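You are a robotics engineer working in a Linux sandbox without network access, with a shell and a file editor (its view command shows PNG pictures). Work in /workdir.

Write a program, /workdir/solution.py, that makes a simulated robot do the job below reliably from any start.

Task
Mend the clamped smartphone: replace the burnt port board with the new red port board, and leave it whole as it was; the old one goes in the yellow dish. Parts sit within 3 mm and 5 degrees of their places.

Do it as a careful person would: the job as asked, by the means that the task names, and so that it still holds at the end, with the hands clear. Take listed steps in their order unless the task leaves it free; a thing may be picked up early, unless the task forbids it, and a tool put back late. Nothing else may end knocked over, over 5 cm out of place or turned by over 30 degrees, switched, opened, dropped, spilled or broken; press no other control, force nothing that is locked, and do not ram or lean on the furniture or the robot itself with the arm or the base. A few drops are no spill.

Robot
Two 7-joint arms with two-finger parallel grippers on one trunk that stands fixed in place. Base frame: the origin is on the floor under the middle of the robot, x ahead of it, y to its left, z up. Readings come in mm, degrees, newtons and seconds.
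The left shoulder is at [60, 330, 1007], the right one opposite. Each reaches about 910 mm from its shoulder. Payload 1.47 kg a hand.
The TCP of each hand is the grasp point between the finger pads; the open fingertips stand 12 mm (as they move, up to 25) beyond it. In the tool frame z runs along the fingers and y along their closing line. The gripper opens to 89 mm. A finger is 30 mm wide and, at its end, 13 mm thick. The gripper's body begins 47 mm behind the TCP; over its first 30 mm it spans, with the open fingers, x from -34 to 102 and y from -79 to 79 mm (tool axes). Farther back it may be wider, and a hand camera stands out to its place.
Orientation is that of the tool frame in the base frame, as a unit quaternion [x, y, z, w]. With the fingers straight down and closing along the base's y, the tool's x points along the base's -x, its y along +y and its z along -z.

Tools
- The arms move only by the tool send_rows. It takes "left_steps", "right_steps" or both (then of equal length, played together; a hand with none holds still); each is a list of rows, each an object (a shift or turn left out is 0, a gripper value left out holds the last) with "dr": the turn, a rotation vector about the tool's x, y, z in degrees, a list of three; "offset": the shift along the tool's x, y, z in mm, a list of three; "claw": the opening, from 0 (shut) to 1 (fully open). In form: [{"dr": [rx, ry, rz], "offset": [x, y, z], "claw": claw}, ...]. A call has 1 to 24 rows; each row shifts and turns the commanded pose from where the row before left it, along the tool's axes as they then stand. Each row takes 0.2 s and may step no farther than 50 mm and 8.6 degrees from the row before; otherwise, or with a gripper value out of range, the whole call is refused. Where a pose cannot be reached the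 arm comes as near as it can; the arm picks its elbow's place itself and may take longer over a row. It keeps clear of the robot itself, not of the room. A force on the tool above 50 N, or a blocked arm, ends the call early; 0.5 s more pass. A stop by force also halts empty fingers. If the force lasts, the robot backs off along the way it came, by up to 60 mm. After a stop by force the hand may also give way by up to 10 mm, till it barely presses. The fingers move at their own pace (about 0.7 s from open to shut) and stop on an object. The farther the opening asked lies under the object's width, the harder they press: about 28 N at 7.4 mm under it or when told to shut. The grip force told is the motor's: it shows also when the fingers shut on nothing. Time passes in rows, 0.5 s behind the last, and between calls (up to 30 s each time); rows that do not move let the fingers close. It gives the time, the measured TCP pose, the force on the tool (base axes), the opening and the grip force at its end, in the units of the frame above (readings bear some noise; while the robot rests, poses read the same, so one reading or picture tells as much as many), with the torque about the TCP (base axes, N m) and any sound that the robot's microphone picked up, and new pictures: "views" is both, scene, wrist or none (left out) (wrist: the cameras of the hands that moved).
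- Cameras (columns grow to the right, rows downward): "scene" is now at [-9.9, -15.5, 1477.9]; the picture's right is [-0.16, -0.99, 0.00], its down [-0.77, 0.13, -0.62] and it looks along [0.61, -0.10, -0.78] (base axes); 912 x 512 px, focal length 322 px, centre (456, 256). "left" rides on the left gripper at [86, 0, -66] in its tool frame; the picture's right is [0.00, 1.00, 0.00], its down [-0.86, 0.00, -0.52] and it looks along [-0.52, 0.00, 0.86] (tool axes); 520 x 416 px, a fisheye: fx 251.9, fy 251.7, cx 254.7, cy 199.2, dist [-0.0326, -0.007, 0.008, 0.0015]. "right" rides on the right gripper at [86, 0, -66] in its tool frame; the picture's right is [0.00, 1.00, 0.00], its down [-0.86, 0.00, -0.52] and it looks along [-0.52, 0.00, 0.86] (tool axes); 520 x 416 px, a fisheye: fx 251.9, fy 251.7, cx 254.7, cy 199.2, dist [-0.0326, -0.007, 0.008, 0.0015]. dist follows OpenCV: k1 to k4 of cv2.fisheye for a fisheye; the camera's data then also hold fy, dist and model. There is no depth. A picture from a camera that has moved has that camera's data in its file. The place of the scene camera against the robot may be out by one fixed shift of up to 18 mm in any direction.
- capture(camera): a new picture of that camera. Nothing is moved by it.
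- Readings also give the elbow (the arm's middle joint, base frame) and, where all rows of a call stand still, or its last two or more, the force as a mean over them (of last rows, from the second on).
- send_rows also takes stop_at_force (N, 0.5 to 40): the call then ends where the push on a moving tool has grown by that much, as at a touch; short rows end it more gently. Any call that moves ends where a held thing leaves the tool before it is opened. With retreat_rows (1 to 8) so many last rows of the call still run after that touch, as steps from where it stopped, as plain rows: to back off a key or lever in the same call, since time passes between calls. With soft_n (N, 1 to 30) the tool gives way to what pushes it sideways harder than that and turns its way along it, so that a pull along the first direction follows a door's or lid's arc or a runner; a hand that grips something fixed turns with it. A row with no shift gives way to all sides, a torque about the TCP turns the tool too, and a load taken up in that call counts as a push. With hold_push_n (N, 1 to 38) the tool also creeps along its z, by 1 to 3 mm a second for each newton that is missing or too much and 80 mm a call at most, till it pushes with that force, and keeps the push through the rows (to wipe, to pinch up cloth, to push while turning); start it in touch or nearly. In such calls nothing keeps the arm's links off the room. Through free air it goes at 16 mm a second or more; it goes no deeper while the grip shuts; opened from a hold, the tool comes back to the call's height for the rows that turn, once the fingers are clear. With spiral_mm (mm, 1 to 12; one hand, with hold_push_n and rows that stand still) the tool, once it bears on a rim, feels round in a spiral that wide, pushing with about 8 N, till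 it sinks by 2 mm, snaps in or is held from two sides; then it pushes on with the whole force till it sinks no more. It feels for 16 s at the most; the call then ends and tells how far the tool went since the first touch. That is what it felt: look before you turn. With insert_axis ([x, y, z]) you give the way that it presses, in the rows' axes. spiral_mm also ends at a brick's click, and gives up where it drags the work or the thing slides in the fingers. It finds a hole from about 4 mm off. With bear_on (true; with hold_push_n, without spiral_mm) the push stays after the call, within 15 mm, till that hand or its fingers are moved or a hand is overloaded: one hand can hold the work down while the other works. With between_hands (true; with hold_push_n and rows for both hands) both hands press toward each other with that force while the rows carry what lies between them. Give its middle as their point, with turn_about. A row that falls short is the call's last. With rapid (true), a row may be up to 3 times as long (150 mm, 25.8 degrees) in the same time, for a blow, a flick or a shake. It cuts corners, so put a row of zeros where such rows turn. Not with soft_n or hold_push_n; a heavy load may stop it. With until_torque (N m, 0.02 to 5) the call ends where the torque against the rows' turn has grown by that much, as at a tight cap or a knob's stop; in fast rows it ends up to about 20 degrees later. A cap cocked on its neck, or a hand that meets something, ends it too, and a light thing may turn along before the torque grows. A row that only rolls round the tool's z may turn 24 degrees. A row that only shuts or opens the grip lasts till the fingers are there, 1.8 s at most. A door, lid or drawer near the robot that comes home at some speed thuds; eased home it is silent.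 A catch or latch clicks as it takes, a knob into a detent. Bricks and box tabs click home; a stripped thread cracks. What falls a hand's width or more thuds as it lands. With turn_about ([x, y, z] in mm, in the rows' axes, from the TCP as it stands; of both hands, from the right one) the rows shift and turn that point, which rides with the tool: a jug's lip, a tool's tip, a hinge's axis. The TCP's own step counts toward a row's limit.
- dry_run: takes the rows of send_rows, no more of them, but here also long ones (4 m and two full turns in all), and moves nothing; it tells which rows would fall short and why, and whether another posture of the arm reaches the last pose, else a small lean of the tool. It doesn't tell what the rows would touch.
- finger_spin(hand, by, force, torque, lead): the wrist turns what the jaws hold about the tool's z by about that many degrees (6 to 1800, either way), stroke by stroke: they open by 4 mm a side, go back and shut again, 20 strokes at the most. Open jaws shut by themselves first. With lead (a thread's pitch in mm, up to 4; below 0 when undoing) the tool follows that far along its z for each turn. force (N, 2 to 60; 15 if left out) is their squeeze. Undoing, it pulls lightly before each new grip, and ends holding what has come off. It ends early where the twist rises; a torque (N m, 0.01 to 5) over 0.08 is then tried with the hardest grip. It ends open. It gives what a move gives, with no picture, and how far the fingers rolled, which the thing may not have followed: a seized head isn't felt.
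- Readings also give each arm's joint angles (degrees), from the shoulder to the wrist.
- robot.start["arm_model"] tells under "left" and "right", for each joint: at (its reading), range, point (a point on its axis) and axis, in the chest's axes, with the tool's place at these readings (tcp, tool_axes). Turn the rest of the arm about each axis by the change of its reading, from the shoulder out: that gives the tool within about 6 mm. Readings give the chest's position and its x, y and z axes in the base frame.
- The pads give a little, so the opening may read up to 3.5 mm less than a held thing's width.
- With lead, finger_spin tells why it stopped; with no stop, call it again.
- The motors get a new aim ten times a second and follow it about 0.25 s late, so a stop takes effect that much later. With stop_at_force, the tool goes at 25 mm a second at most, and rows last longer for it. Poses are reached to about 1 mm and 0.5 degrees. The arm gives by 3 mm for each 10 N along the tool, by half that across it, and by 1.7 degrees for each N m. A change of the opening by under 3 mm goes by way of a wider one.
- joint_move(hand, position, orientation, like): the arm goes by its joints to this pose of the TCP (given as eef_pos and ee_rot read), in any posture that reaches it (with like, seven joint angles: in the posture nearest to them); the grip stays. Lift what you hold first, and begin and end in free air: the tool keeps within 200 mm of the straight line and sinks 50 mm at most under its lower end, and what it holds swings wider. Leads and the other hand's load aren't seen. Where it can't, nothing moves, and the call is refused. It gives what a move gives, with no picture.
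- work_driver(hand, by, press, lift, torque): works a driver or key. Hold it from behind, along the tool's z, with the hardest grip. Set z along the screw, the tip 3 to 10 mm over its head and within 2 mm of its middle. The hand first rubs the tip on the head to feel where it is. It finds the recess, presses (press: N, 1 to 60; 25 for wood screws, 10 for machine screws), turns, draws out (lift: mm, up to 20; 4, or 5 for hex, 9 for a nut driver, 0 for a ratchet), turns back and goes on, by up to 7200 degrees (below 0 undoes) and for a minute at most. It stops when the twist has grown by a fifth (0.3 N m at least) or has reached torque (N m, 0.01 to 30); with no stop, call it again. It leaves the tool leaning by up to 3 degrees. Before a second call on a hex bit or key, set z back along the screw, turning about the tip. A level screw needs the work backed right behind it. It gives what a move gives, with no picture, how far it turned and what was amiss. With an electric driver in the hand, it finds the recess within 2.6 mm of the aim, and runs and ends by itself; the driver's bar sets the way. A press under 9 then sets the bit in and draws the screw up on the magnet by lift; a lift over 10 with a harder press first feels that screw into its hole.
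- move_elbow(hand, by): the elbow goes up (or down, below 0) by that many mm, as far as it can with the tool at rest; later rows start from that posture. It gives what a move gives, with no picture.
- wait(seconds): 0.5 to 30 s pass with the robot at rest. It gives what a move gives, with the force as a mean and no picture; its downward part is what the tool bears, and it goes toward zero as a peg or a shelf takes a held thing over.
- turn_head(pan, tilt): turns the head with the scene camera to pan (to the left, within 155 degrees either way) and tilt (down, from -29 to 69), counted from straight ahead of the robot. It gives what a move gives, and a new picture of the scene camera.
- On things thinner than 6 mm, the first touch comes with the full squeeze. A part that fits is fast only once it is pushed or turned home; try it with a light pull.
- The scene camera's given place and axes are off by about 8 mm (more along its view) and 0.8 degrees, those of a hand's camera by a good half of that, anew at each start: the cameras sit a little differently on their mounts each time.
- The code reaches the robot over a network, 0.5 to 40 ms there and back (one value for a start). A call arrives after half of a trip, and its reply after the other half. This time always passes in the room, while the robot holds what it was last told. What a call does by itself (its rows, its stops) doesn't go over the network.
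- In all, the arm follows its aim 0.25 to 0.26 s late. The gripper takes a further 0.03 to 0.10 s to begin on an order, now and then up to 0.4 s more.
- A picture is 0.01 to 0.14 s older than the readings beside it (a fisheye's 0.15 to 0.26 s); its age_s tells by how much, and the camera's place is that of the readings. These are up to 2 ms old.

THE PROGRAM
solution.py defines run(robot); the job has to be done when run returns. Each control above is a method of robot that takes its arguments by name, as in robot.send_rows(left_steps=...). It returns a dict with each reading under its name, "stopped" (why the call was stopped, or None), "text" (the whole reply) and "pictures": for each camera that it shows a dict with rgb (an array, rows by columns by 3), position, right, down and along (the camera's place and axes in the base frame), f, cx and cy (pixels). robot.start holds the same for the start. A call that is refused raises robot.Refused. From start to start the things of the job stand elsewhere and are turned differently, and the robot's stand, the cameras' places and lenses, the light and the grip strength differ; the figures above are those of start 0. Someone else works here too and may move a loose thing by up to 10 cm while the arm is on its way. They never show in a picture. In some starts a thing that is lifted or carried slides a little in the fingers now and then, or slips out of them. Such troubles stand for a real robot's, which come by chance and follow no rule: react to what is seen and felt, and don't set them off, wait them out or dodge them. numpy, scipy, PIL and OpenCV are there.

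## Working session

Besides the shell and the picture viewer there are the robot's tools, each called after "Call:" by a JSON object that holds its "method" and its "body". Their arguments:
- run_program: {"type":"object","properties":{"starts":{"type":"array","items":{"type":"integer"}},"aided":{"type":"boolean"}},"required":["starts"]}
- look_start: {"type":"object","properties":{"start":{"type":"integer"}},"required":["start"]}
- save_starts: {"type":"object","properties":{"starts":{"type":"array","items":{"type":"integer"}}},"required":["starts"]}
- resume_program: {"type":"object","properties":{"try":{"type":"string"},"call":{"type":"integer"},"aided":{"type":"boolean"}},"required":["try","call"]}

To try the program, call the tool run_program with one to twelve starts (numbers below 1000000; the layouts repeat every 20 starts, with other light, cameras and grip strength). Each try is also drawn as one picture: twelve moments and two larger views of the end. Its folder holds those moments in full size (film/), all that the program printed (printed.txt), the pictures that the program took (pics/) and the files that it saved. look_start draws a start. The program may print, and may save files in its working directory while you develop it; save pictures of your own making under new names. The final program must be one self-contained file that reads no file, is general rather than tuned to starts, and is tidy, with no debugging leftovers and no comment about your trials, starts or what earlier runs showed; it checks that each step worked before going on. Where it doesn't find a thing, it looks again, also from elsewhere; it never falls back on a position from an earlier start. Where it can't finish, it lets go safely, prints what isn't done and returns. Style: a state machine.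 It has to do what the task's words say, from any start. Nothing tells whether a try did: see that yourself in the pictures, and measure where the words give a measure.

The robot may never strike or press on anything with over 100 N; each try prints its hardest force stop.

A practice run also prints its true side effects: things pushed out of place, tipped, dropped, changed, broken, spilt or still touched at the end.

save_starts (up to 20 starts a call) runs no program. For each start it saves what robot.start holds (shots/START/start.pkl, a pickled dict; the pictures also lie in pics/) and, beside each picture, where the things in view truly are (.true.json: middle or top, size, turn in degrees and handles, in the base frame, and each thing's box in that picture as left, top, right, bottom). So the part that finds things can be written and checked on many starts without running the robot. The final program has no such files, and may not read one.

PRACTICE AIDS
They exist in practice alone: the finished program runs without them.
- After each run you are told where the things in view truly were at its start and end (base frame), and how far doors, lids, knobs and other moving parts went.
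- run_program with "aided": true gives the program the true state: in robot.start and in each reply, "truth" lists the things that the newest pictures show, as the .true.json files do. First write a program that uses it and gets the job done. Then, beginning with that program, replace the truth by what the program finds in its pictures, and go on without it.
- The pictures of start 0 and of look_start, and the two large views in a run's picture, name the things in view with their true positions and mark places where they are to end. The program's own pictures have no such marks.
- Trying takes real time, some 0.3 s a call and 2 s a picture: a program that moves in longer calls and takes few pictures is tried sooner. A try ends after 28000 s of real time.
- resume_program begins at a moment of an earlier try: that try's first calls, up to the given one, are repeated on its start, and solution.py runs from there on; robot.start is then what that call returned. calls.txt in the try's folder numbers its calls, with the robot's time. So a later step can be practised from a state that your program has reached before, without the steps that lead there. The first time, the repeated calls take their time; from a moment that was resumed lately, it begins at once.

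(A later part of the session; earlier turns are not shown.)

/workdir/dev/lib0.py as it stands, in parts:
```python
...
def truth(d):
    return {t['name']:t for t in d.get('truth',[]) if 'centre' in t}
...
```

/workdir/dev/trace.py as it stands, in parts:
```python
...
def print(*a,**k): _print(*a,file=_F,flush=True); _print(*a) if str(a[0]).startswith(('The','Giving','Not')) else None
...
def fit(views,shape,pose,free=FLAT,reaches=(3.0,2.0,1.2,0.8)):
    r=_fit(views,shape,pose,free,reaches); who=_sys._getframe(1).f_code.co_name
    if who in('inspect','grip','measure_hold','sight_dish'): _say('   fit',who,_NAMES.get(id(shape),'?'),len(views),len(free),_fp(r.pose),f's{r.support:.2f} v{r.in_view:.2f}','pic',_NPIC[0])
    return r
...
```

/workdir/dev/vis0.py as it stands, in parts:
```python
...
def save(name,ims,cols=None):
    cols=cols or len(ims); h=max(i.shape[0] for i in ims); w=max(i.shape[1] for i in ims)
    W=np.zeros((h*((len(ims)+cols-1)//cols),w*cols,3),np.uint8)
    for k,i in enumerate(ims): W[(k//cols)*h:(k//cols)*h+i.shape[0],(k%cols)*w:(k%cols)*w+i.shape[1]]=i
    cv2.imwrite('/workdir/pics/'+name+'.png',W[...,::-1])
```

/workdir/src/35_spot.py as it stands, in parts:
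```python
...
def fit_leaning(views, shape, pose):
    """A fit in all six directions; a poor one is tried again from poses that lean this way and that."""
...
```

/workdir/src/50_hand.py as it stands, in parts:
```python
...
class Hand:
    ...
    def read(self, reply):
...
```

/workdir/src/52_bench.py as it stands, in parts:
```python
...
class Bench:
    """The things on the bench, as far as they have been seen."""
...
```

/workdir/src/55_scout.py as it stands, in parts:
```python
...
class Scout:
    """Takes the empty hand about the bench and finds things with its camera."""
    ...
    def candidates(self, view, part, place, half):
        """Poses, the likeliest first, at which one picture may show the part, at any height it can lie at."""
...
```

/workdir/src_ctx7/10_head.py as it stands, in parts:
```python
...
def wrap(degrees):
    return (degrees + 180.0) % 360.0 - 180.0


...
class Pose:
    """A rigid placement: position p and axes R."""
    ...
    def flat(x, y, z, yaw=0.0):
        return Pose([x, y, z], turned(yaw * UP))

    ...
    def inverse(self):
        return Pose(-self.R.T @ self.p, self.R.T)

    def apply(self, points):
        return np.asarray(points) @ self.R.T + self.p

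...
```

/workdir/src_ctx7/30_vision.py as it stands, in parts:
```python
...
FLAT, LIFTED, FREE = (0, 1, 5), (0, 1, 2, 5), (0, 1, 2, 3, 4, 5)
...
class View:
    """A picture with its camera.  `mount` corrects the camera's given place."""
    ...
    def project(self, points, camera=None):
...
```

View /workdir/pics/t.png

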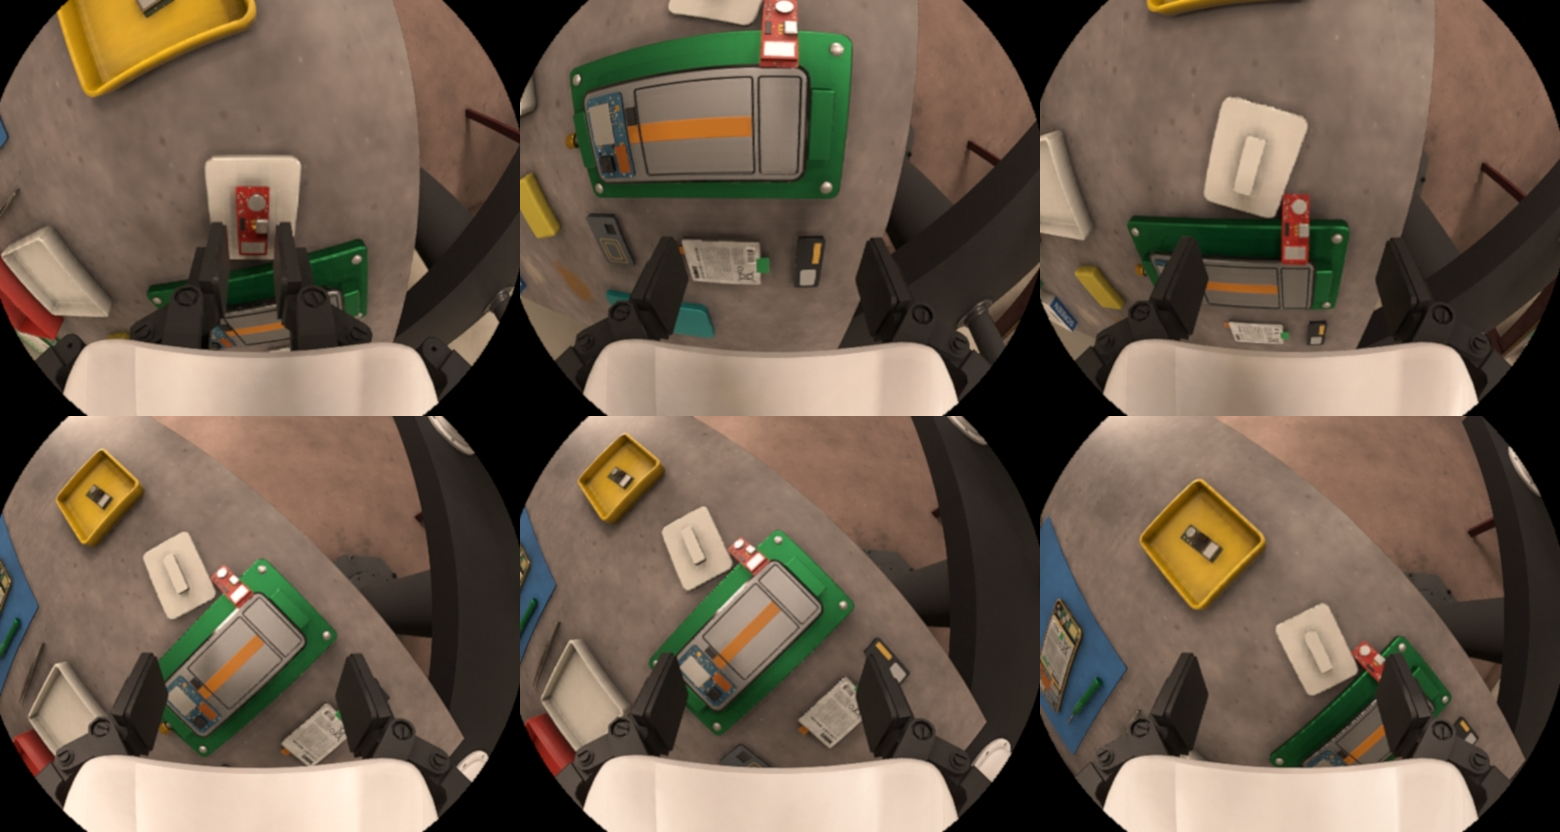

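```bash
cd /workdir; diff src_ctx7/52_bench.py src/52_bench.py; diff src_ctx7/55_scout.py src/55_scout.py; grep -n "calibrate" runs/050_start119/trace.txt; cat runs/050_start119/pics/341_left.json | head -c 600; ls dev; cat src/50_hand.py
```

```text
6c6
< PLATE_SIZE, POST_SIZE = (70, 50, 3.5), (38, 10, 12.0)
---
> PLATE_SIZE, POST_SIZE = (70, 50, 5.0), (38, 10, 12.0)
61,62c61,62
<         """How high its sides reach."""
<         return 1.0 if self.is_board and self.is_face_up else self.size[2] - 0.5
---
>         """How high its sides reach, or on a board the sides of what is soldered to it."""
>         return self.size[2] - 0.5
159,160c159,162
<                 for run in np.arange(runs[0] - 8.0, runs[-1] + 9.0, 2.0):
<                     grip = self.sink(part, Pose(middle + run * along, axes), sides)
---
>                 for run, hinge in product(np.arange(runs[0] - 8.0, runs[-1] + 9.0, 2.0), (None, axes[:, 1])):
>                     tips = Pose(middle + run * along, axes)
>                     tips.R = within_reach(tips @ Pose([0, 0, -tip_reach(0)]), hinge=hinge).R
>                     grip = self.sink(part, tips, sides)
166d167
<         tips = Pose(tips.p, within_reach(tips @ Pose([0, 0, -tip_reach(0)])).R)
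173,174c174,176
<         cover = np.clip(depths[:, None, None] - sides[..., 2], 0, 3.0) * (np.abs(sides[..., 0]) < FINGER_HALF_WIDTH)
<         merits = cover.sum(axis=2).min(axis=1) / 45 * np.minimum.accumulate(free)
---
>         cover = np.clip(depths[:, None, None] - sides[..., 2] - 0.5, 0, 2.5)
>         cover *= np.abs(sides[..., 0]) < FINGER_HALF_WIDTH
>         merits = cover.sum(axis=2).min(axis=1) / 37.5 * np.minimum.accumulate(free)
191a194
>             cost += max(from_shoulder(lying.p + ways[count, 0]) - UPRIGHT_REACH, 0)
199,200c202,203
<         """The place nearest to the middle of the part's top where the shut fingertips have room."""
<         top = part.pose.apply([0, 0, part.size[2] - 0.5])
---
>         """The place nearest to the middle of the part's top where the shut fingertips have room, and their heading."""
>         top = part.pose.apply([0, 0, part.wall])
202,204c205,209
<         tips = grid(2 * FINGER_THICKNESS, 2 * FINGER_HALF_WIDTH) @ self.phone.R.T
<         cramp = np.maximum(1.5 - self.clearance(part, places[:, None] + tips).min(axis=1), 0)
<         return places[(np.linalg.norm(places - top, axis=1) + 10 * cramp).argmin()]
---
>         headings = self.phone.yaw - 90 + np.array(sorted(range(-45, 45, 9), key=abs))
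>         tips = np.array([grid(2 * FINGER_HALF_WIDTH, 2 * FINGER_THICKNESS) @ turned(-yaw * UP) for yaw in headings])
>         cramp = np.maximum(1.5 - self.clearance(part, places[:, None] + tips[:, None]).min(axis=2), 0)
>         turn, place = np.unravel_index((np.linalg.norm(places - top, axis=1) + 10 * cramp).argmin(), cramp.shape)
>         return places[place], headings[turn]
132a133,141
>     def check_rest(self, way):
>         """The rest is loose: see how far it has come along with something that was slid that way."""
>         bench = self.bench
>         _, view = next(self.overviews(bench.rest.p))
>         guesses = [bench.rest.shifted(share * way) for share in np.linspace(0.0, 1.0, 8)]
>         seen = max((fit([view], REST, guess, FLAT, (12, 8, 5, 3, 2)) for guess in guesses), key=lambda seen: seen.support)
>         if seen.support > 0.6:
>             bench.rest = seen.pose
> 
167c176
<         levels = self.bench.height + np.array([0.0, DISH_FLOOR, CLAMP_SIZE[2], POST_SIZE[2], part.home[1]])
---
>         levels = self.bench.height + np.array([0.0, DISH_FLOOR, PLATE_SIZE[2], CLAMP_SIZE[2], POST_SIZE[2], part.home[1]])
3:calibrate [ 2.04  4.67 -7.45  0.31  0.   -0.28] [459.78  78.35 780.29] -44.83 0.91
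{"position": [448.4, 25.7, 909.6], "right": [-0.7045, -0.7097, -0.0008], "down": [-0.6072, 0.6023, 0.5182], "along": [-0.3673, 0.3655, -0.8553], "f": 251.9, "cx": 254.7, "cy": 199.2, "fy": 251.7, "dist": [-0.0326, -0.007, 0.008, 0.0015], "model": "fisheye", "age_s": 0.171}cal0.py
cases.pkl
cases.py
d0.npy
drop.py
drops.sh
e1.py
e10.py
e11.py
e12.py
e2.py
e3.py
e4.py
e5.py
e6.py
e7.py
e8.py
e9.py
edit.py
env.py
ev.py
ev2.py
ev3.py
ev4.py
flip.py
lib0.py
log.sh
m1.py
m10.py
m11.py
m12.py
m13.py
m14.py
m15.py
m16.py
m17.py
m18.py
m2.py
m20.py
m3.py
m4.py
m5.py
m6.py
m7.py
m8.py
m9.py
mk.sh
mont.py
near.py
post.py
quiet.py
rescues.py
rv.py
story.sh
trace.py
tries.py
verify.py
vis0.py
x0.py
x1.py
x2.py
x3.py
x4.py
x5.py
x6.py
x_probe.py
y1.py
y2.py
y3.py
# ---------------------------------------------------------------- moving

FULL_OPENING = 89.0
FINGERS_DOWN = Pose([0, 0, 0], turned([180.0, 0, 0]))
SHOULDER = np.array([60.0, 330.0, 1007.0])
WRIST_BEHIND, WRIST_INWARD, WRIST_REACH, WRIST_ROOM = 247.0, 76.0, 622.0, 200.0
EASY_POSTURE, EASY_HEADING, EASY_REACH = [60, 20, -35, 100, 15, 75, -115], 225.0, 560.0
UPRIGHT_REACH, CLOSE_REACH, CRAMPED_REACH = 695.0, 420.0, 310.0


def pointing_down(point, heading):
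    """The tool at the point with its fingers down and its x along the heading."""
    return Pose.flat(*point, heading) @ FINGERS_DOWN


def from_shoulder(points):
    """How far the points are from the left shoulder, as seen from above."""
    return np.linalg.norm((points - SHOULDER)[..., :2], axis=-1)


def out_from_shoulder(point, distance):
    """The point, moved on its level toward or away from the left shoulder to that distance."""
    return np.r_[(SHOULDER + (point - SHOULDER) * distance / from_shoulder(point))[:2], point[2]]


def within_reach(pose, room=0.0, hinge=None):
    """The pose, leaned about the fingertips as far as the left arm needs to get there, and to leave
    that much room between its wrist and its shoulder.  It leans about the hinge, or else the shortest way."""
    outward = (pose.p - SHOULDER) * [1, 1, 0] / from_shoulder(pose.p)
    tips = pose.apply([0, 0, 25.0])
    for angle in sorted(range(-55, 56), key=abs):
        lean = turned(angle * (np.cross(outward, UP) if hinge is None else hinge))
        leaned = Pose(tips + lean @ (pose.p - tips), lean @ pose.R)
        wrist = leaned.apply([0, 0, -WRIST_BEHIND]) - WRIST_INWARD * lean @ outward
        if np.linalg.norm(wrist - SHOULDER) <= WRIST_REACH and from_shoulder(wrist) >= room:
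            break
    return leaned


def sag(pose):
    """How far the lean of the tool lowers the corners of the open fingers."""
    return np.abs(pose.R[2, :2]) @ [FINGER_HALF_WIDTH, 50.0]


def between(start, end, pace):
    """Poses along the straight way to end, at most pace mm and 8 degrees apart."""
    turn = start.change_to(end)[3:]
    count = int(np.ceil(max(np.linalg.norm(end.p - start.p) / pace, np.linalg.norm(turn) / 8.0, 1.0)))
    return [Pose(start.p + (end.p - start.p) * k / count, start.R @ turned(turn * k / count))
            for k in range(1, count + 1)]


class Hand:
    """One arm with its gripper and camera.  `aim` is the commanded pose, `pose` the measured one."""

    def __init__(self, robot, side):
        self.robot, self.side = robot, side
        self.mount = np.zeros(6)
        self.last_sound, self.open_catches, self.may_unfold = None, 0, True
        self.read(robot.start)
        self.aim, self.free_moves = self.pose, 1

    def read(self, reply):
        def value(name):
            return reply[f"{self.side}_{name}"]

        self.reply = reply
        self.pose = Pose(value("eef_pos"), Rotation.from_quat(value("ee_rot")).as_matrix())
        self.force, self.joints = np.array(value("ft_force")), value("joint angles")
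        self.opening, self.squeeze = value("grip_width"), value("grasp_force")
        for line in reply["text"].splitlines():
            for sound in re.findall(r"\b(?:pop|snap)\b", line) if line.startswith("heard") else []:
                self.last_sound = sound
                self.open_catches += 1 if sound == "pop" else -1

    def send(self, rows, **options):
        self.read(self.robot.send_rows(**{f"{self.side}_steps": rows}, **options))

    @property
    def tips(self):
        return self.pose.apply([0, 0, tip_reach(self.opening)])

    def move(self, *poses, opening=None, pace=40.0, **options):
        """Go through the poses.  False if the arm was stopped on the way."""
        rows, aims = [], [self.aim]
        for pose in poses:
            for station in between(aims[-1], pose, pace):
                change = np.round(aims[-1].change_to(station), 1)
                rows.append({"offset": change[:3].tolist(), "dr": change[3:].tolist()})
                aims.append(aims[-1].nudged(change))
        if opening is not None:
            rows[0]["claw"] = min(opening / FULL_OPENING, 1.0)
        for first in range(0, len(rows), 24):
            self.send(rows[first:first + 24], **options)
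            if self.reply["stopped"]:
                nearest = min(aims, key=lambda aim: np.linalg.norm(aim.change_to(self.pose)))
                slight = np.linalg.norm(nearest.change_to(self.pose)[3:]) < 1.0
                self.aim, self.free_moves = Pose(self.pose.p, nearest.R if slight else self.pose.R), 0
                return False
        self.aim = aims[-1]
        if np.linalg.norm(self.force) < 2.5:
            self.follow(np.linalg.norm(aims[-1].p - aims[0].p) > 2.0)
        return True

    def follow(self, moved):
        """No reading tells the commanded pose: keep it close to the measured ones."""
        miss = self.aim.change_to(self.pose)
        if np.linalg.norm(miss[:3]) > 6.0 or np.linalg.norm(miss[3:]) > 2.0:
            self.aim, self.free_moves = self.pose, 1
        elif moved:
            self.free_moves += 1
            self.aim = self.aim.nudged(max(1.0 / self.free_moves, 0.15) * miss)

    def is_at(self, pose):
        return np.linalg.norm(self.pose.p - pose.p) < 6.0

    def shift(self, by, **options):
        return self.move(self.aim.shifted(by), **options)

    def feel(self, by, force=2.0, pace=1.0):
        """Shift slowly until the hand meets something.  False if it met nothing."""
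        return not self.shift(by, pace=pace, stop_at_force=force)

    def drag(self, by, force=3.0):
        """Shift while bearing down on what lies under the fingertips."""
        self.shift(by, pace=2.0, hold_push_n=force)
        self.aim, self.free_moves = Pose(self.pose.p, self.aim.R), 0

    def settle(self, pose, sideways, height):
        """Correct the aim until the arm rests within these tolerances of the pose, or bears on something."""
        for _ in range(12):
            miss = pose.p - self.pose.p
            if (np.hypot(*miss[:2]) <= sideways and abs(miss[2]) <= height) or self.force[2] > 2.5:
                return
            self.shift(0.7 * miss)

    def set_opening(self, opening):
        self.send([{"claw": min(opening / FULL_OPENING, 1.0)}])

    def way_to(self, pose, height):
        """Poses that lead up to the height, across and down to the pose, turning the way the wrist allows."""
        start, end = self.aim.at_height(max(self.aim.p[2], height)), pose.at_height(max(pose.p[2], height))
        roll = start.change_to(end)[5]
        limits = self.reply.get(f"{self.side} joints allow a turn about the tool's z of", [180, -180])
        if not min(limits) <= roll <= max(limits):
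            roll -= 360 * np.sign(roll)
        halfway = Pose((start.p + end.p) / 2, start.R @ turned(roll / 2 * UP))
        way = [start, *([halfway] if abs(roll) > 150 else []), end, pose]
        return [b for a, b in zip([self.aim, *way], way) if np.linalg.norm(a.change_to(b)) > 0.2] or [pose]

    @property
    def is_twisted(self):
        return not 20.0 < self.joints[0] < 120.0

    def tuck_elbow(self, goal):
        """For a goal near the shoulder the elbow folds out toward the room: keep it high and close."""
        outward = (self.pose.p - SHOULDER) / from_shoulder(self.pose.p)
        aside = np.cross(outward, self.reply[f"{self.side}_elbow"] - SHOULDER)[2]
        if from_shoulder(goal.p) < CLOSE_REACH and aside > 100.0:
            self.read(self.robot.move_elbow(hand=self.side, by=150.0))

    def swing(self, pose, posture):
        """Go through free air to the pose, with the joints as near to that posture as they can be."""
        try:
            self.read(self.robot.joint_move(hand=self.side, position=pose.p.tolist(), like=posture,
                                            orientation=Rotation.from_matrix(pose.R).as_quat().tolist()))
            self.aim, self.free_moves = self.pose, 1
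        except self.robot.Refused:
            self.move(pose)

    def unfold(self, pose):
        """Go to a pose in free air, and there into a posture from which the whole bench is in reach."""
        self.move(*self.way_to(pose, pose.p[2]))
        self.swing(pose, EASY_POSTURE)

    def look(self):
        """A picture of the hand's camera, taken at rest."""
        self.send([{}, {}], views="wrist")
        return View(self.reply["pictures"][self.side], self.opening, self.mount)
```

```bash
cd /workdir; cat dev/cases.py; cat dev/ev4.py; nproc; ls runs/050_start119/ runs/050_start119/pics | head -12
```

```text
# leaning parts with their truth: (run, part key, centre, yaw, tilt, [(pic, kind)])
import re,glob,pickle,os
KEY={'back':'SHELL','aerial':'AERIAL','pouch':'BATTERY','battery':'BATTERY','speaker':'SPEAKER','burnt':'OLD_BOARD','red':'NEW_BOARD'}
out=[]
for d in sorted(glob.glob('/workdir/runs/029_*')+glob.glob('/workdir/runs/03*')):
    L=open(d+'/printed.txt').read().splitlines(); cur=None; truth={}
    for i,l in enumerate(L):
        if 'INJECT' in l or 'held thing left' in l: truth={}
        m=re.search(r'TRUE (\w+)[a-z ]* \[(.*?)\] (\S+) (\S+)',l)
        if m and m[1] in KEY: truth[KEY[m[1]]]=(list(map(float,m[2].split())),float(m[3]),float(m[4]))
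        m=re.match(r'The (\w+).* left the fingers',l)
        if m: cur=dict(run=os.path.basename(d),shape=KEY[m[1]],pics={},pairs=[])
        if cur is None: continue
        m=re.search(r'fit inspect (\w+) (\d) 4 .* pic (\d+)',l)
        if m and m[1]==cur['shape']:
            if m[2]=='1': cur['pics'][int(m[3])]='close'
            else: cur['pairs'].append((int(m[3])-1,int(m[3])))
        m=re.search(r'candidates.* pic (\d+)',l)
        if m: cur['pics'].setdefault(int(m[1]),'over')
        if re.search(r'\] (FIND|SKIP)|Giving up',l):
            if cur['shape'] in truth: cur['truth']=truth[cur['shape']]; out.append(cur)
            cur=None
pickle.dump(out,open('/workdir/dev/cases.pkl','wb')); print(len(out),sum(len(c['pics']) for c in out),sum(len(c['pairs']) for c in out))
exec(open('/workdir/dev/env.py').read())
for d in sorted(glob.glob('/workdir/shots/*')):
    st=pickle.load(open(d+'/start.pkl','rb')); tr=json.load(open(glob.glob(d+'/pics/*scene.true.json')[0]))
    tr=tr if isinstance(tr,list) else tr.get('things',tr)
    t=[x for x in tr if 'shell' in x['name']]
    r=spot(View(st['pictures']['scene']),CLOSED_PHONE,np.array([560.,50,780]),330.,5.,count=2)
    c=np.array(t[0].get('centre',t[0].get('middle'))) if t else np.zeros(3)
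    print(os.path.basename(d),f'{r[0][0]:.2f}/{r[1][0]:.2f}',round(np.hypot(*(r[0][1].p-c)[:2])),end=' | ')
2
runs/050_start119/:
calls.txt
film
film.png
pics
printed.txt
solution.py
trace.txt

runs/050_start119/pics:
000_left.json
000_left.png
```

```bash
cd /workdir; cat > dev/cases2.py <<'E'
# pairs of close pictures of a dropped part, with its truth
import re,glob,pickle,os
KEY={'back':'SHELL','aerial':'AERIAL','pouch':'BATTERY','battery':'BATTERY','speaker':'SPEAKER','burnt':'OLD_BOARD','red':'NEW_BOARD'}
out=[]
for d in sorted(glob.glob('/workdir/runs/0[45]*')):
    if not os.path.exists(d+'/trace.txt'): continue
    L=open(d+'/trace.txt').read().splitlines(); truth={}; cal=None; start=None
    for i,l in enumerate(L):
        m=re.match(r'calibrate \[(.*?)\] \[(.*?)\] (\S+)',l)
        if m: cal=(list(map(float,m[1].split())),list(map(float,m[2].split())),float(m[3]))
        if 'INJECT' in l or 'held thing left' in l or 'RESCUE' in l and '-> PARK' in l or 'GRIP' in l.split('->')[0]: truth={}
        m=re.search(r'TRUE (\w+)[a-z ]* \[(.*?)\] (\S+) (\S+)',l)
        if m and m[1] in KEY: truth[KEY[m[1]]]=(list(map(float,m[2].split())),float(m[3]),float(m[4]))
        m=re.search(r'fit inspect (\w+) (\d) 4 \((.*?)\) s(\S+) .* pic (\d+)',l)
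        if m and m[2]=='1': first=m[3]; start=m[3]
        c=re.search(r"candidates \['\((.*?)\)",l)
        if c: start=c[1]
        if m and m[2]=='2' and m[1] in truth and 8<truth[m[1]][2]<60:
            out.append(dict(run=os.path.basename(d),shape=m[1],cal=cal,pic=int(m[5]),start=start,truth=truth[m[1]]))
pickle.dump(out,open('/workdir/dev/cases2.pkl','wb')); print(len(out))
from collections import Counter
print(Counter(c['shape'] for c in out))
E
python3 dev/cases2.py
cat > dev/ev5.py <<'E'
exec(open('/workdir/dev/env.py').read())
import re,time
cases=pickle.load(open('/workdir/dev/cases2.pkl','rb'))
def load(run,k,mount):
    f=sorted(glob.glob(f'/workdir/runs/{run}/pics/*_left.png'))[k]
    d=json.load(open(f[:-4]+'.json')); d['rgb']=cv2.imread(f)[...,::-1].copy()
    return View(d,89.0,np.array(mount))
def setup(c):
    phone=Pose.flat(*c['cal'][1],c['cal'][2]); views=[load(c['run'],c['pic']-k,c['cal'][0]) for k in (1,0)]
    v=list(map(float,re.findall(r'-?[\d.]+',c['start'])))
    return phone,views,globals()[c['shape']],phone@Pose.flat(*v[:4])
def err(c,phone,pose,shape):
    p=phone.inverse()@pose; t=c['truth']
    return np.hypot(*(p.apply([0,0,shape.top/2])-t[0])[:2]),abs(wrap(p.yaw-t[1])),abs(p.tilt-t[2])
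E
cat > /tmp/a.py <<'E'
exec(open('/workdir/dev/ev5.py').read())
for c in cases:
    phone,views,shape,start=setup(c)
    start=fit_leaning(views[:1],shape,fit(views[:1],shape,start,LIFTED,(4,3,2,1)).pose).pose
    seen=fit_leaning(views,shape,fit(views,shape,start,LIFTED).pose)
    e=err(c,phone,seen.pose,shape)
    if seen.support<0.65 or e[0]>4: print(c['run'],c['pic'],c['shape'],c['truth'],c['start'],f's{seen.support:.2f}',np.round(e))
E
time python3 /tmp/a.py
```

```text
291
Counter({'NEW_BOARD': 122, 'SPEAKER': 66, 'AERIAL': 39, 'BATTERY': 29, 'SHELL': 26, 'OLD_BOARD': 9})
046_start4 31 NEW_BOARD ([88.0, -59.0, 45.0], -107.0, 16.0) -109.9,-73.6,0.1;1.2 s0.94 [198. 108.  14.]
046_start4 33 NEW_BOARD ([88.0, -59.0, 45.0], -107.0, 16.0) -109.7,-73.5,0.0;1.2 s0.94 [198. 108.  16.]
047_start1 35 NEW_BOARD ([114.0, 70.0, 6.0], -10.0, 20.0) 113.2,69.5,4.1;-10.1 s0.40 [73.  8. 20.]
047_start1 67 NEW_BOARD ([127.0, 63.0, 6.0], -19.0, 31.0) 126.6,61.8,4.6;-19.4 t29.2 s0.15 [ 3.  0. 25.]
047_start1 69 NEW_BOARD ([-110.0, -70.0, 23.0], -1.0, 20.0) -110.4,-70.9,0.2;-0.9 s0.00 [ 1.  0. 20.]
047_start1 71 NEW_BOARD ([-110.0, -70.0, 23.0], -1.0, 20.0) -110.0,-71.1,-0.0;-0.8 s0.00 [ 1.  0. 20.]
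047_start1 74 NEW_BOARD ([90.0, 17.0, 5.0], -11.0, 17.0) 89.8,15.6,1.4;-10.6 s0.00 [ 1.  0. 17.]
047_start1 89 NEW_BOARD ([133.0, 62.0, 6.0], -17.0, 31.0) 121.7,69.0,5.7;-33.2 t38.8 s0.00 [13. 16. 31.]
047_start1 92 NEW_BOARD ([133.0, 62.0, 6.0], -17.0, 31.0) 132.5,60.8,5.0;-17.2 t28.4 s0.95 [6. 2. 1.]
048_start18 83 NEW_BOARD ([-123.0, 28.0, 93.0], -65.0, 26.0) -110.9,-72.7,-1.3;-179.1 s1.00 [102. 114.  25.]
048_start6 82 NEW_BOARD ([-48.0, -22.0, 17.0], -5.0, 43.0) -46.5,-21.6,17.8;-5.2 t44.4 s0.46 [ 3.  9. 12.]
048_start9 58 NEW_BOARD ([-125.0, 28.0, 93.0], 115.0, 26.0) -109.8,-74.2,-0.4;-179.1 s0.85 [103.  66.  25.]
049_start10 16 SHELL ([-42.0, -6.0, 26.0], 88.0, 20.0) -35.6,-0.9,24.8;93.2 t22.9 s0.56 [7. 5. 3.]
049_start10 65 NEW_BOARD ([52.0, -50.0, 13.0], 13.0, 29.0) 70.5,-51.1,-15.5;15.7 t51.7 s0.49 [18.  3.  0.]
049_start11 16 SHELL ([-47.0, -5.0, 25.0], 86.0, 19.0) -42.4,-3.4,22.8;88.6 t20.3 s0.59 [3. 3. 1.]
049_start3 57 NEW_BOARD ([48.0, -45.0, 13.0], 0.0, 31.0) 41.1,-45.3,-19.8;-11.0 t35.6 s0.41 [ 6. 16.  3.]
050_start100 16 SHELL ([-47.0, -5.0, 24.0], 87.0, 19.0) -40.7,-8.0,21.6;91.7 t20.0 s0.57 [6. 5. 1.]
050_start101 17 SHELL ([-49.0, -6.0, 23.0], 88.0, 18.0) -43.0,-2.9,22.4;93.5 t20.5 s0.55 [5. 6. 2.]
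050_start102 61 NEW_BOARD ([-55.0, -46.0, 10.0], -20.0, 19.0) -52.4,-46.1,9.0;-20.0 t20.0 s0.58 [ 3.  4. 10.]
050_start109 17 SHELL ([-53.0, -4.0, 23.0], 84.0, 17.0) -45.0,-0.2,21.9;92.0 t20.3 s0.55 [7. 8. 3.]
050_start112 30 BATTERY ([-47.0, -9.0, 15.0], 0.0, 33.0) 6.5,-15.5,10.5;90.1 t0.5 s0.40 [54. 90.  5.]
050_start112 79 BATTERY ([-47.0, -6.0, 15.0], 0.0, 34.0) -48.6,-10.4,-9.2;-5.8 t20.7 s0.40 [5. 2. 6.]
050_start114 16 SHELL ([-44.0, -6.0, 25.0], 88.0, 20.0) -38.0,-4.4,23.6;92.9 t22.2 s0.53 [5. 5. 2.]
050_start119 23 AERIAL ([-68.0, 32.0, 8.0], 19.0, 11.0) -50.7,38.4,8.3;-161.3 t11.6 s0.93 [ 18. 180.   0.]
050_start119 62 NEW_BOARD ([48.0, -50.0, 13.0], -1.0, 31.0) 60.4,-48.7,31.8;-0.3 t8.3 s0.58 [13.  0.  6.]
050_start119 67 NEW_BOARD ([48.0, -50.0, 13.0], -1.0, 31.0) 33.2,-47.9,-11.8;-13.8 t35.7 s0.49 [14. 17.  8.]
real	1m31.097s
user	1m19.926s
sys	0m1.399s
```

```bash
cd /workdir; cat > /tmp/a.py <<'E'
exec(open('/workdir/dev/ev5.py').read())
exec(open('/workdir/src/50_hand.py').read()); exec(open('/workdir/src/52_bench.py').read()); exec(open('/workdir/src/55_scout.py').read())
from types import SimpleNamespace as NS
want=[('049_start10',65),('049_start3',57),('050_start119',62),('050_start119',67),('050_start112',30),('050_start112',79),('050_start119',23),('048_start6',82),('050_start102',61),('049_start10',16),('050_start100',16),('050_start109',17)]
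def f(ph,p):
    p=ph.inverse()@p; return f'({p.p[0]:.0f},{p.p[1]:.0f},{p.p[2]:.0f};{p.yaw:.0f} t{p.tilt:.0f})'
ims=[]
for c in cases:
    if (c['run'],c['pic']) not in want: continue
    phone,views,shape,start=setup(c)
    b=Bench([]); b.phone=phone; sc=Scout(None,b); part=NS(shape=shape)
    print(c['run'],c['pic'],c['shape'],c['truth'],c['start'])
    A=sc.candidates(views[0],part,start.p,45.); B=sc.candidates(views[1],part,start.p,45.)
    print('   A',[f(phone,p) for p in A],' B',[f(phone,p) for p in B])
    for p in A+B:
        seen=fit_leaning(views,shape,fit(views,shape,p,LIFTED).pose)
        print('      ',f(phone,seen.pose),f's{seen.support:.2f} v{seen.in_view:.2f}')
    if c['shape']!='SHELL':
      for v in views:
        q=v.project(phone.apply(c['truth'][0])).astype(int); im=cv2.getRectSubPix(v.data['rgb'],(120,120),tuple(map(float,q))); ims.append(cv2.resize(im,(240,240),interpolation=cv2.INTER_CUBIC))
save('t',ims,6)
E
time python3 /tmp/a.py
```

```text
048_start6 82 NEW_BOARD ([-48.0, -22.0, 17.0], -5.0, 43.0) -46.5,-21.6,17.8;-5.2 t44.4
   A ['(-54,-13,-19;-78 t14)']  B []
       (-54,-14,-21;-78 t11) s0.31 v1.00
049_start10 16 SHELL ([-42.0, -6.0, 26.0], 88.0, 20.0) -35.6,-0.9,24.8;93.2 t22.9
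   A ['(-36,-1,25;93 t23)']  B ['(-41,-7,22;87 t20)']
       (-36,-1,25;93 t23) s0.56 v0.96
       (-36,-1,25;93 t23) s0.57 v0.96
049_start10 65 NEW_BOARD ([52.0, -50.0, 13.0], 13.0, 29.0) 70.5,-51.1,-15.5;15.7 t51.7
   A ['(70,-49,-16;18 t27)', '(40,-54,-4;5 t34)']  B []
       (70,-50,-14;16 t29) s0.49 v0.77
       (40,-55,-1;7 t38) s0.42 v1.00
049_start3 57 NEW_BOARD ([48.0, -45.0, 13.0], 0.0, 31.0) 41.1,-45.3,-19.8;-11.0 t35.6
   A []  B ['(48,-45,12;0 t28)']
       (48,-45,12;-0 t32) s0.99 v0.77
050_start100 16 SHELL ([-47.0, -5.0, 24.0], 87.0, 19.0) -40.7,-8.0,21.6;91.7 t20.0
   A ['(-41,-8,22;92 t20)']  B ['(-45,-6,20;87 t19)']
       (-41,-8,22;92 t20) s0.57 v0.96
       (-44,-7,22;87 t19) s0.50 v0.96
050_start102 61 NEW_BOARD ([-55.0, -46.0, 10.0], -20.0, 19.0) -52.4,-46.1,9.0;-20.0 t20.0
   A ['(-52,-46,9;-20 t20)', '(-38,-45,26;177 t13)']  B ['(-57,-46,3;-21 t17)', '(-58,-51,8;2 t8)']
       (-53,-46,8;-20 t19) s0.87 v1.00
       (-42,-44,18;179 t9) s0.40 v1.00
       (-53,-46,8;-20 t19) s0.87 v1.00
       (-53,-46,8;-20 t19) s0.86 v1.00
050_start109 17 SHELL ([-53.0, -4.0, 23.0], 84.0, 17.0) -45.0,-0.2,21.9;92.0 t20.3
   A ['(-45,-0,22;92 t20)']  B ['(-51,-5,20;84 t18)']
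       (-45,-0,22;92 t20) s0.55 v0.96
       (-51,-5,20;84 t17) s0.53 v0.97
050_start112 30 BATTERY ([-47.0, -9.0, 15.0], 0.0, 33.0) 6.5,-15.5,10.5;90.1 t0.5
   A ['(7,2,10;90 t1)', '(2,-14,17;90 t1)', '(12,-57,9;113 t25)']  B ['(-32,-17,22;9 t13)']
       (6,2,12;90 t3) s0.39 v1.00
       (3,-15,15;89 t11) s0.42 v1.00
       (-8,-46,46;112 t26) s0.29 v0.80
       (-30,-21,28;2 t29) s0.43 v0.70
050_start112 79 BATTERY ([-47.0, -6.0, 15.0], 0.0, 34.0) -48.6,-10.4,-9.2;-5.8 t20.7
   A ['(-49,-10,-9;-6 t21)', '(-45,10,1;174 t30)']  B ['(-45,-6,12;0 t34)', '(-66,-7,6;33 t27)']
       (-49,-12,-8;-14 t37) s0.42 v0.89
       (-47,10,-18;174 t6) s0.41 v1.00
       (-45,-6,12;0 t33) s0.89 v0.89
       (-66,-9,9;33 t27) s0.38 v0.92
050_start119 23 AERIAL ([-68.0, 32.0, 8.0], 19.0, 11.0) -50.7,38.4,8.3;-161.3 t11.6
   A ['(-51,38,8;-161 t12)', '(-69,33,7;19 t0)', '(-63,39,4;-75 t35)']  B ['(-68,33,5;18 t12)', '(-51,38,9;-161 t11)']
       (-51,39,8;-161 t11) s0.93 v1.00
       (-68,33,5;19 t11) s0.97 v1.00
       (-63,39,5;-76 t36) s0.51 v1.00
       (-68,33,5;19 t11) s0.97 v1.00
       (-51,39,8;-161 t11) s0.93 v1.00
050_start119 62 NEW_BOARD ([48.0, -50.0, 13.0], -1.0, 31.0) 60.4,-48.7,31.8;-0.3 t8.3
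   A ['(60,-48,32;1 t12)']  B ['(49,-49,14;-1 t26)', '(24,-48,5;-16 t34)']
       (61,-49,39;-1 t25) s0.58 v0.77
       (47,-49,12;-1 t32) s0.96 v0.91
       (26,-48,7;-8 t32) s0.40 v1.00
050_start119 67 NEW_BOARD ([48.0, -50.0, 13.0], -1.0, 31.0) 33.2,-47.9,-11.8;-13.8 t35.7
   A ['(34,-47,-7;-19 t41)']  B ['(48,-49,12;-1 t27)', '(60,-50,8;8 t11)', '(32,-48,12;-16 t39)']
       (34,-49,-6;-12 t25) s0.52 v1.00
       (47,-49,12;-1 t32) s0.98 v1.00
       (58,-50,3;9 t37) s0.52 v1.00
       (35,-47,-4;-18 t42) s0.48 v1.00
real	1m48.939s
user	1m48.336s
sys	0m0.176s
```

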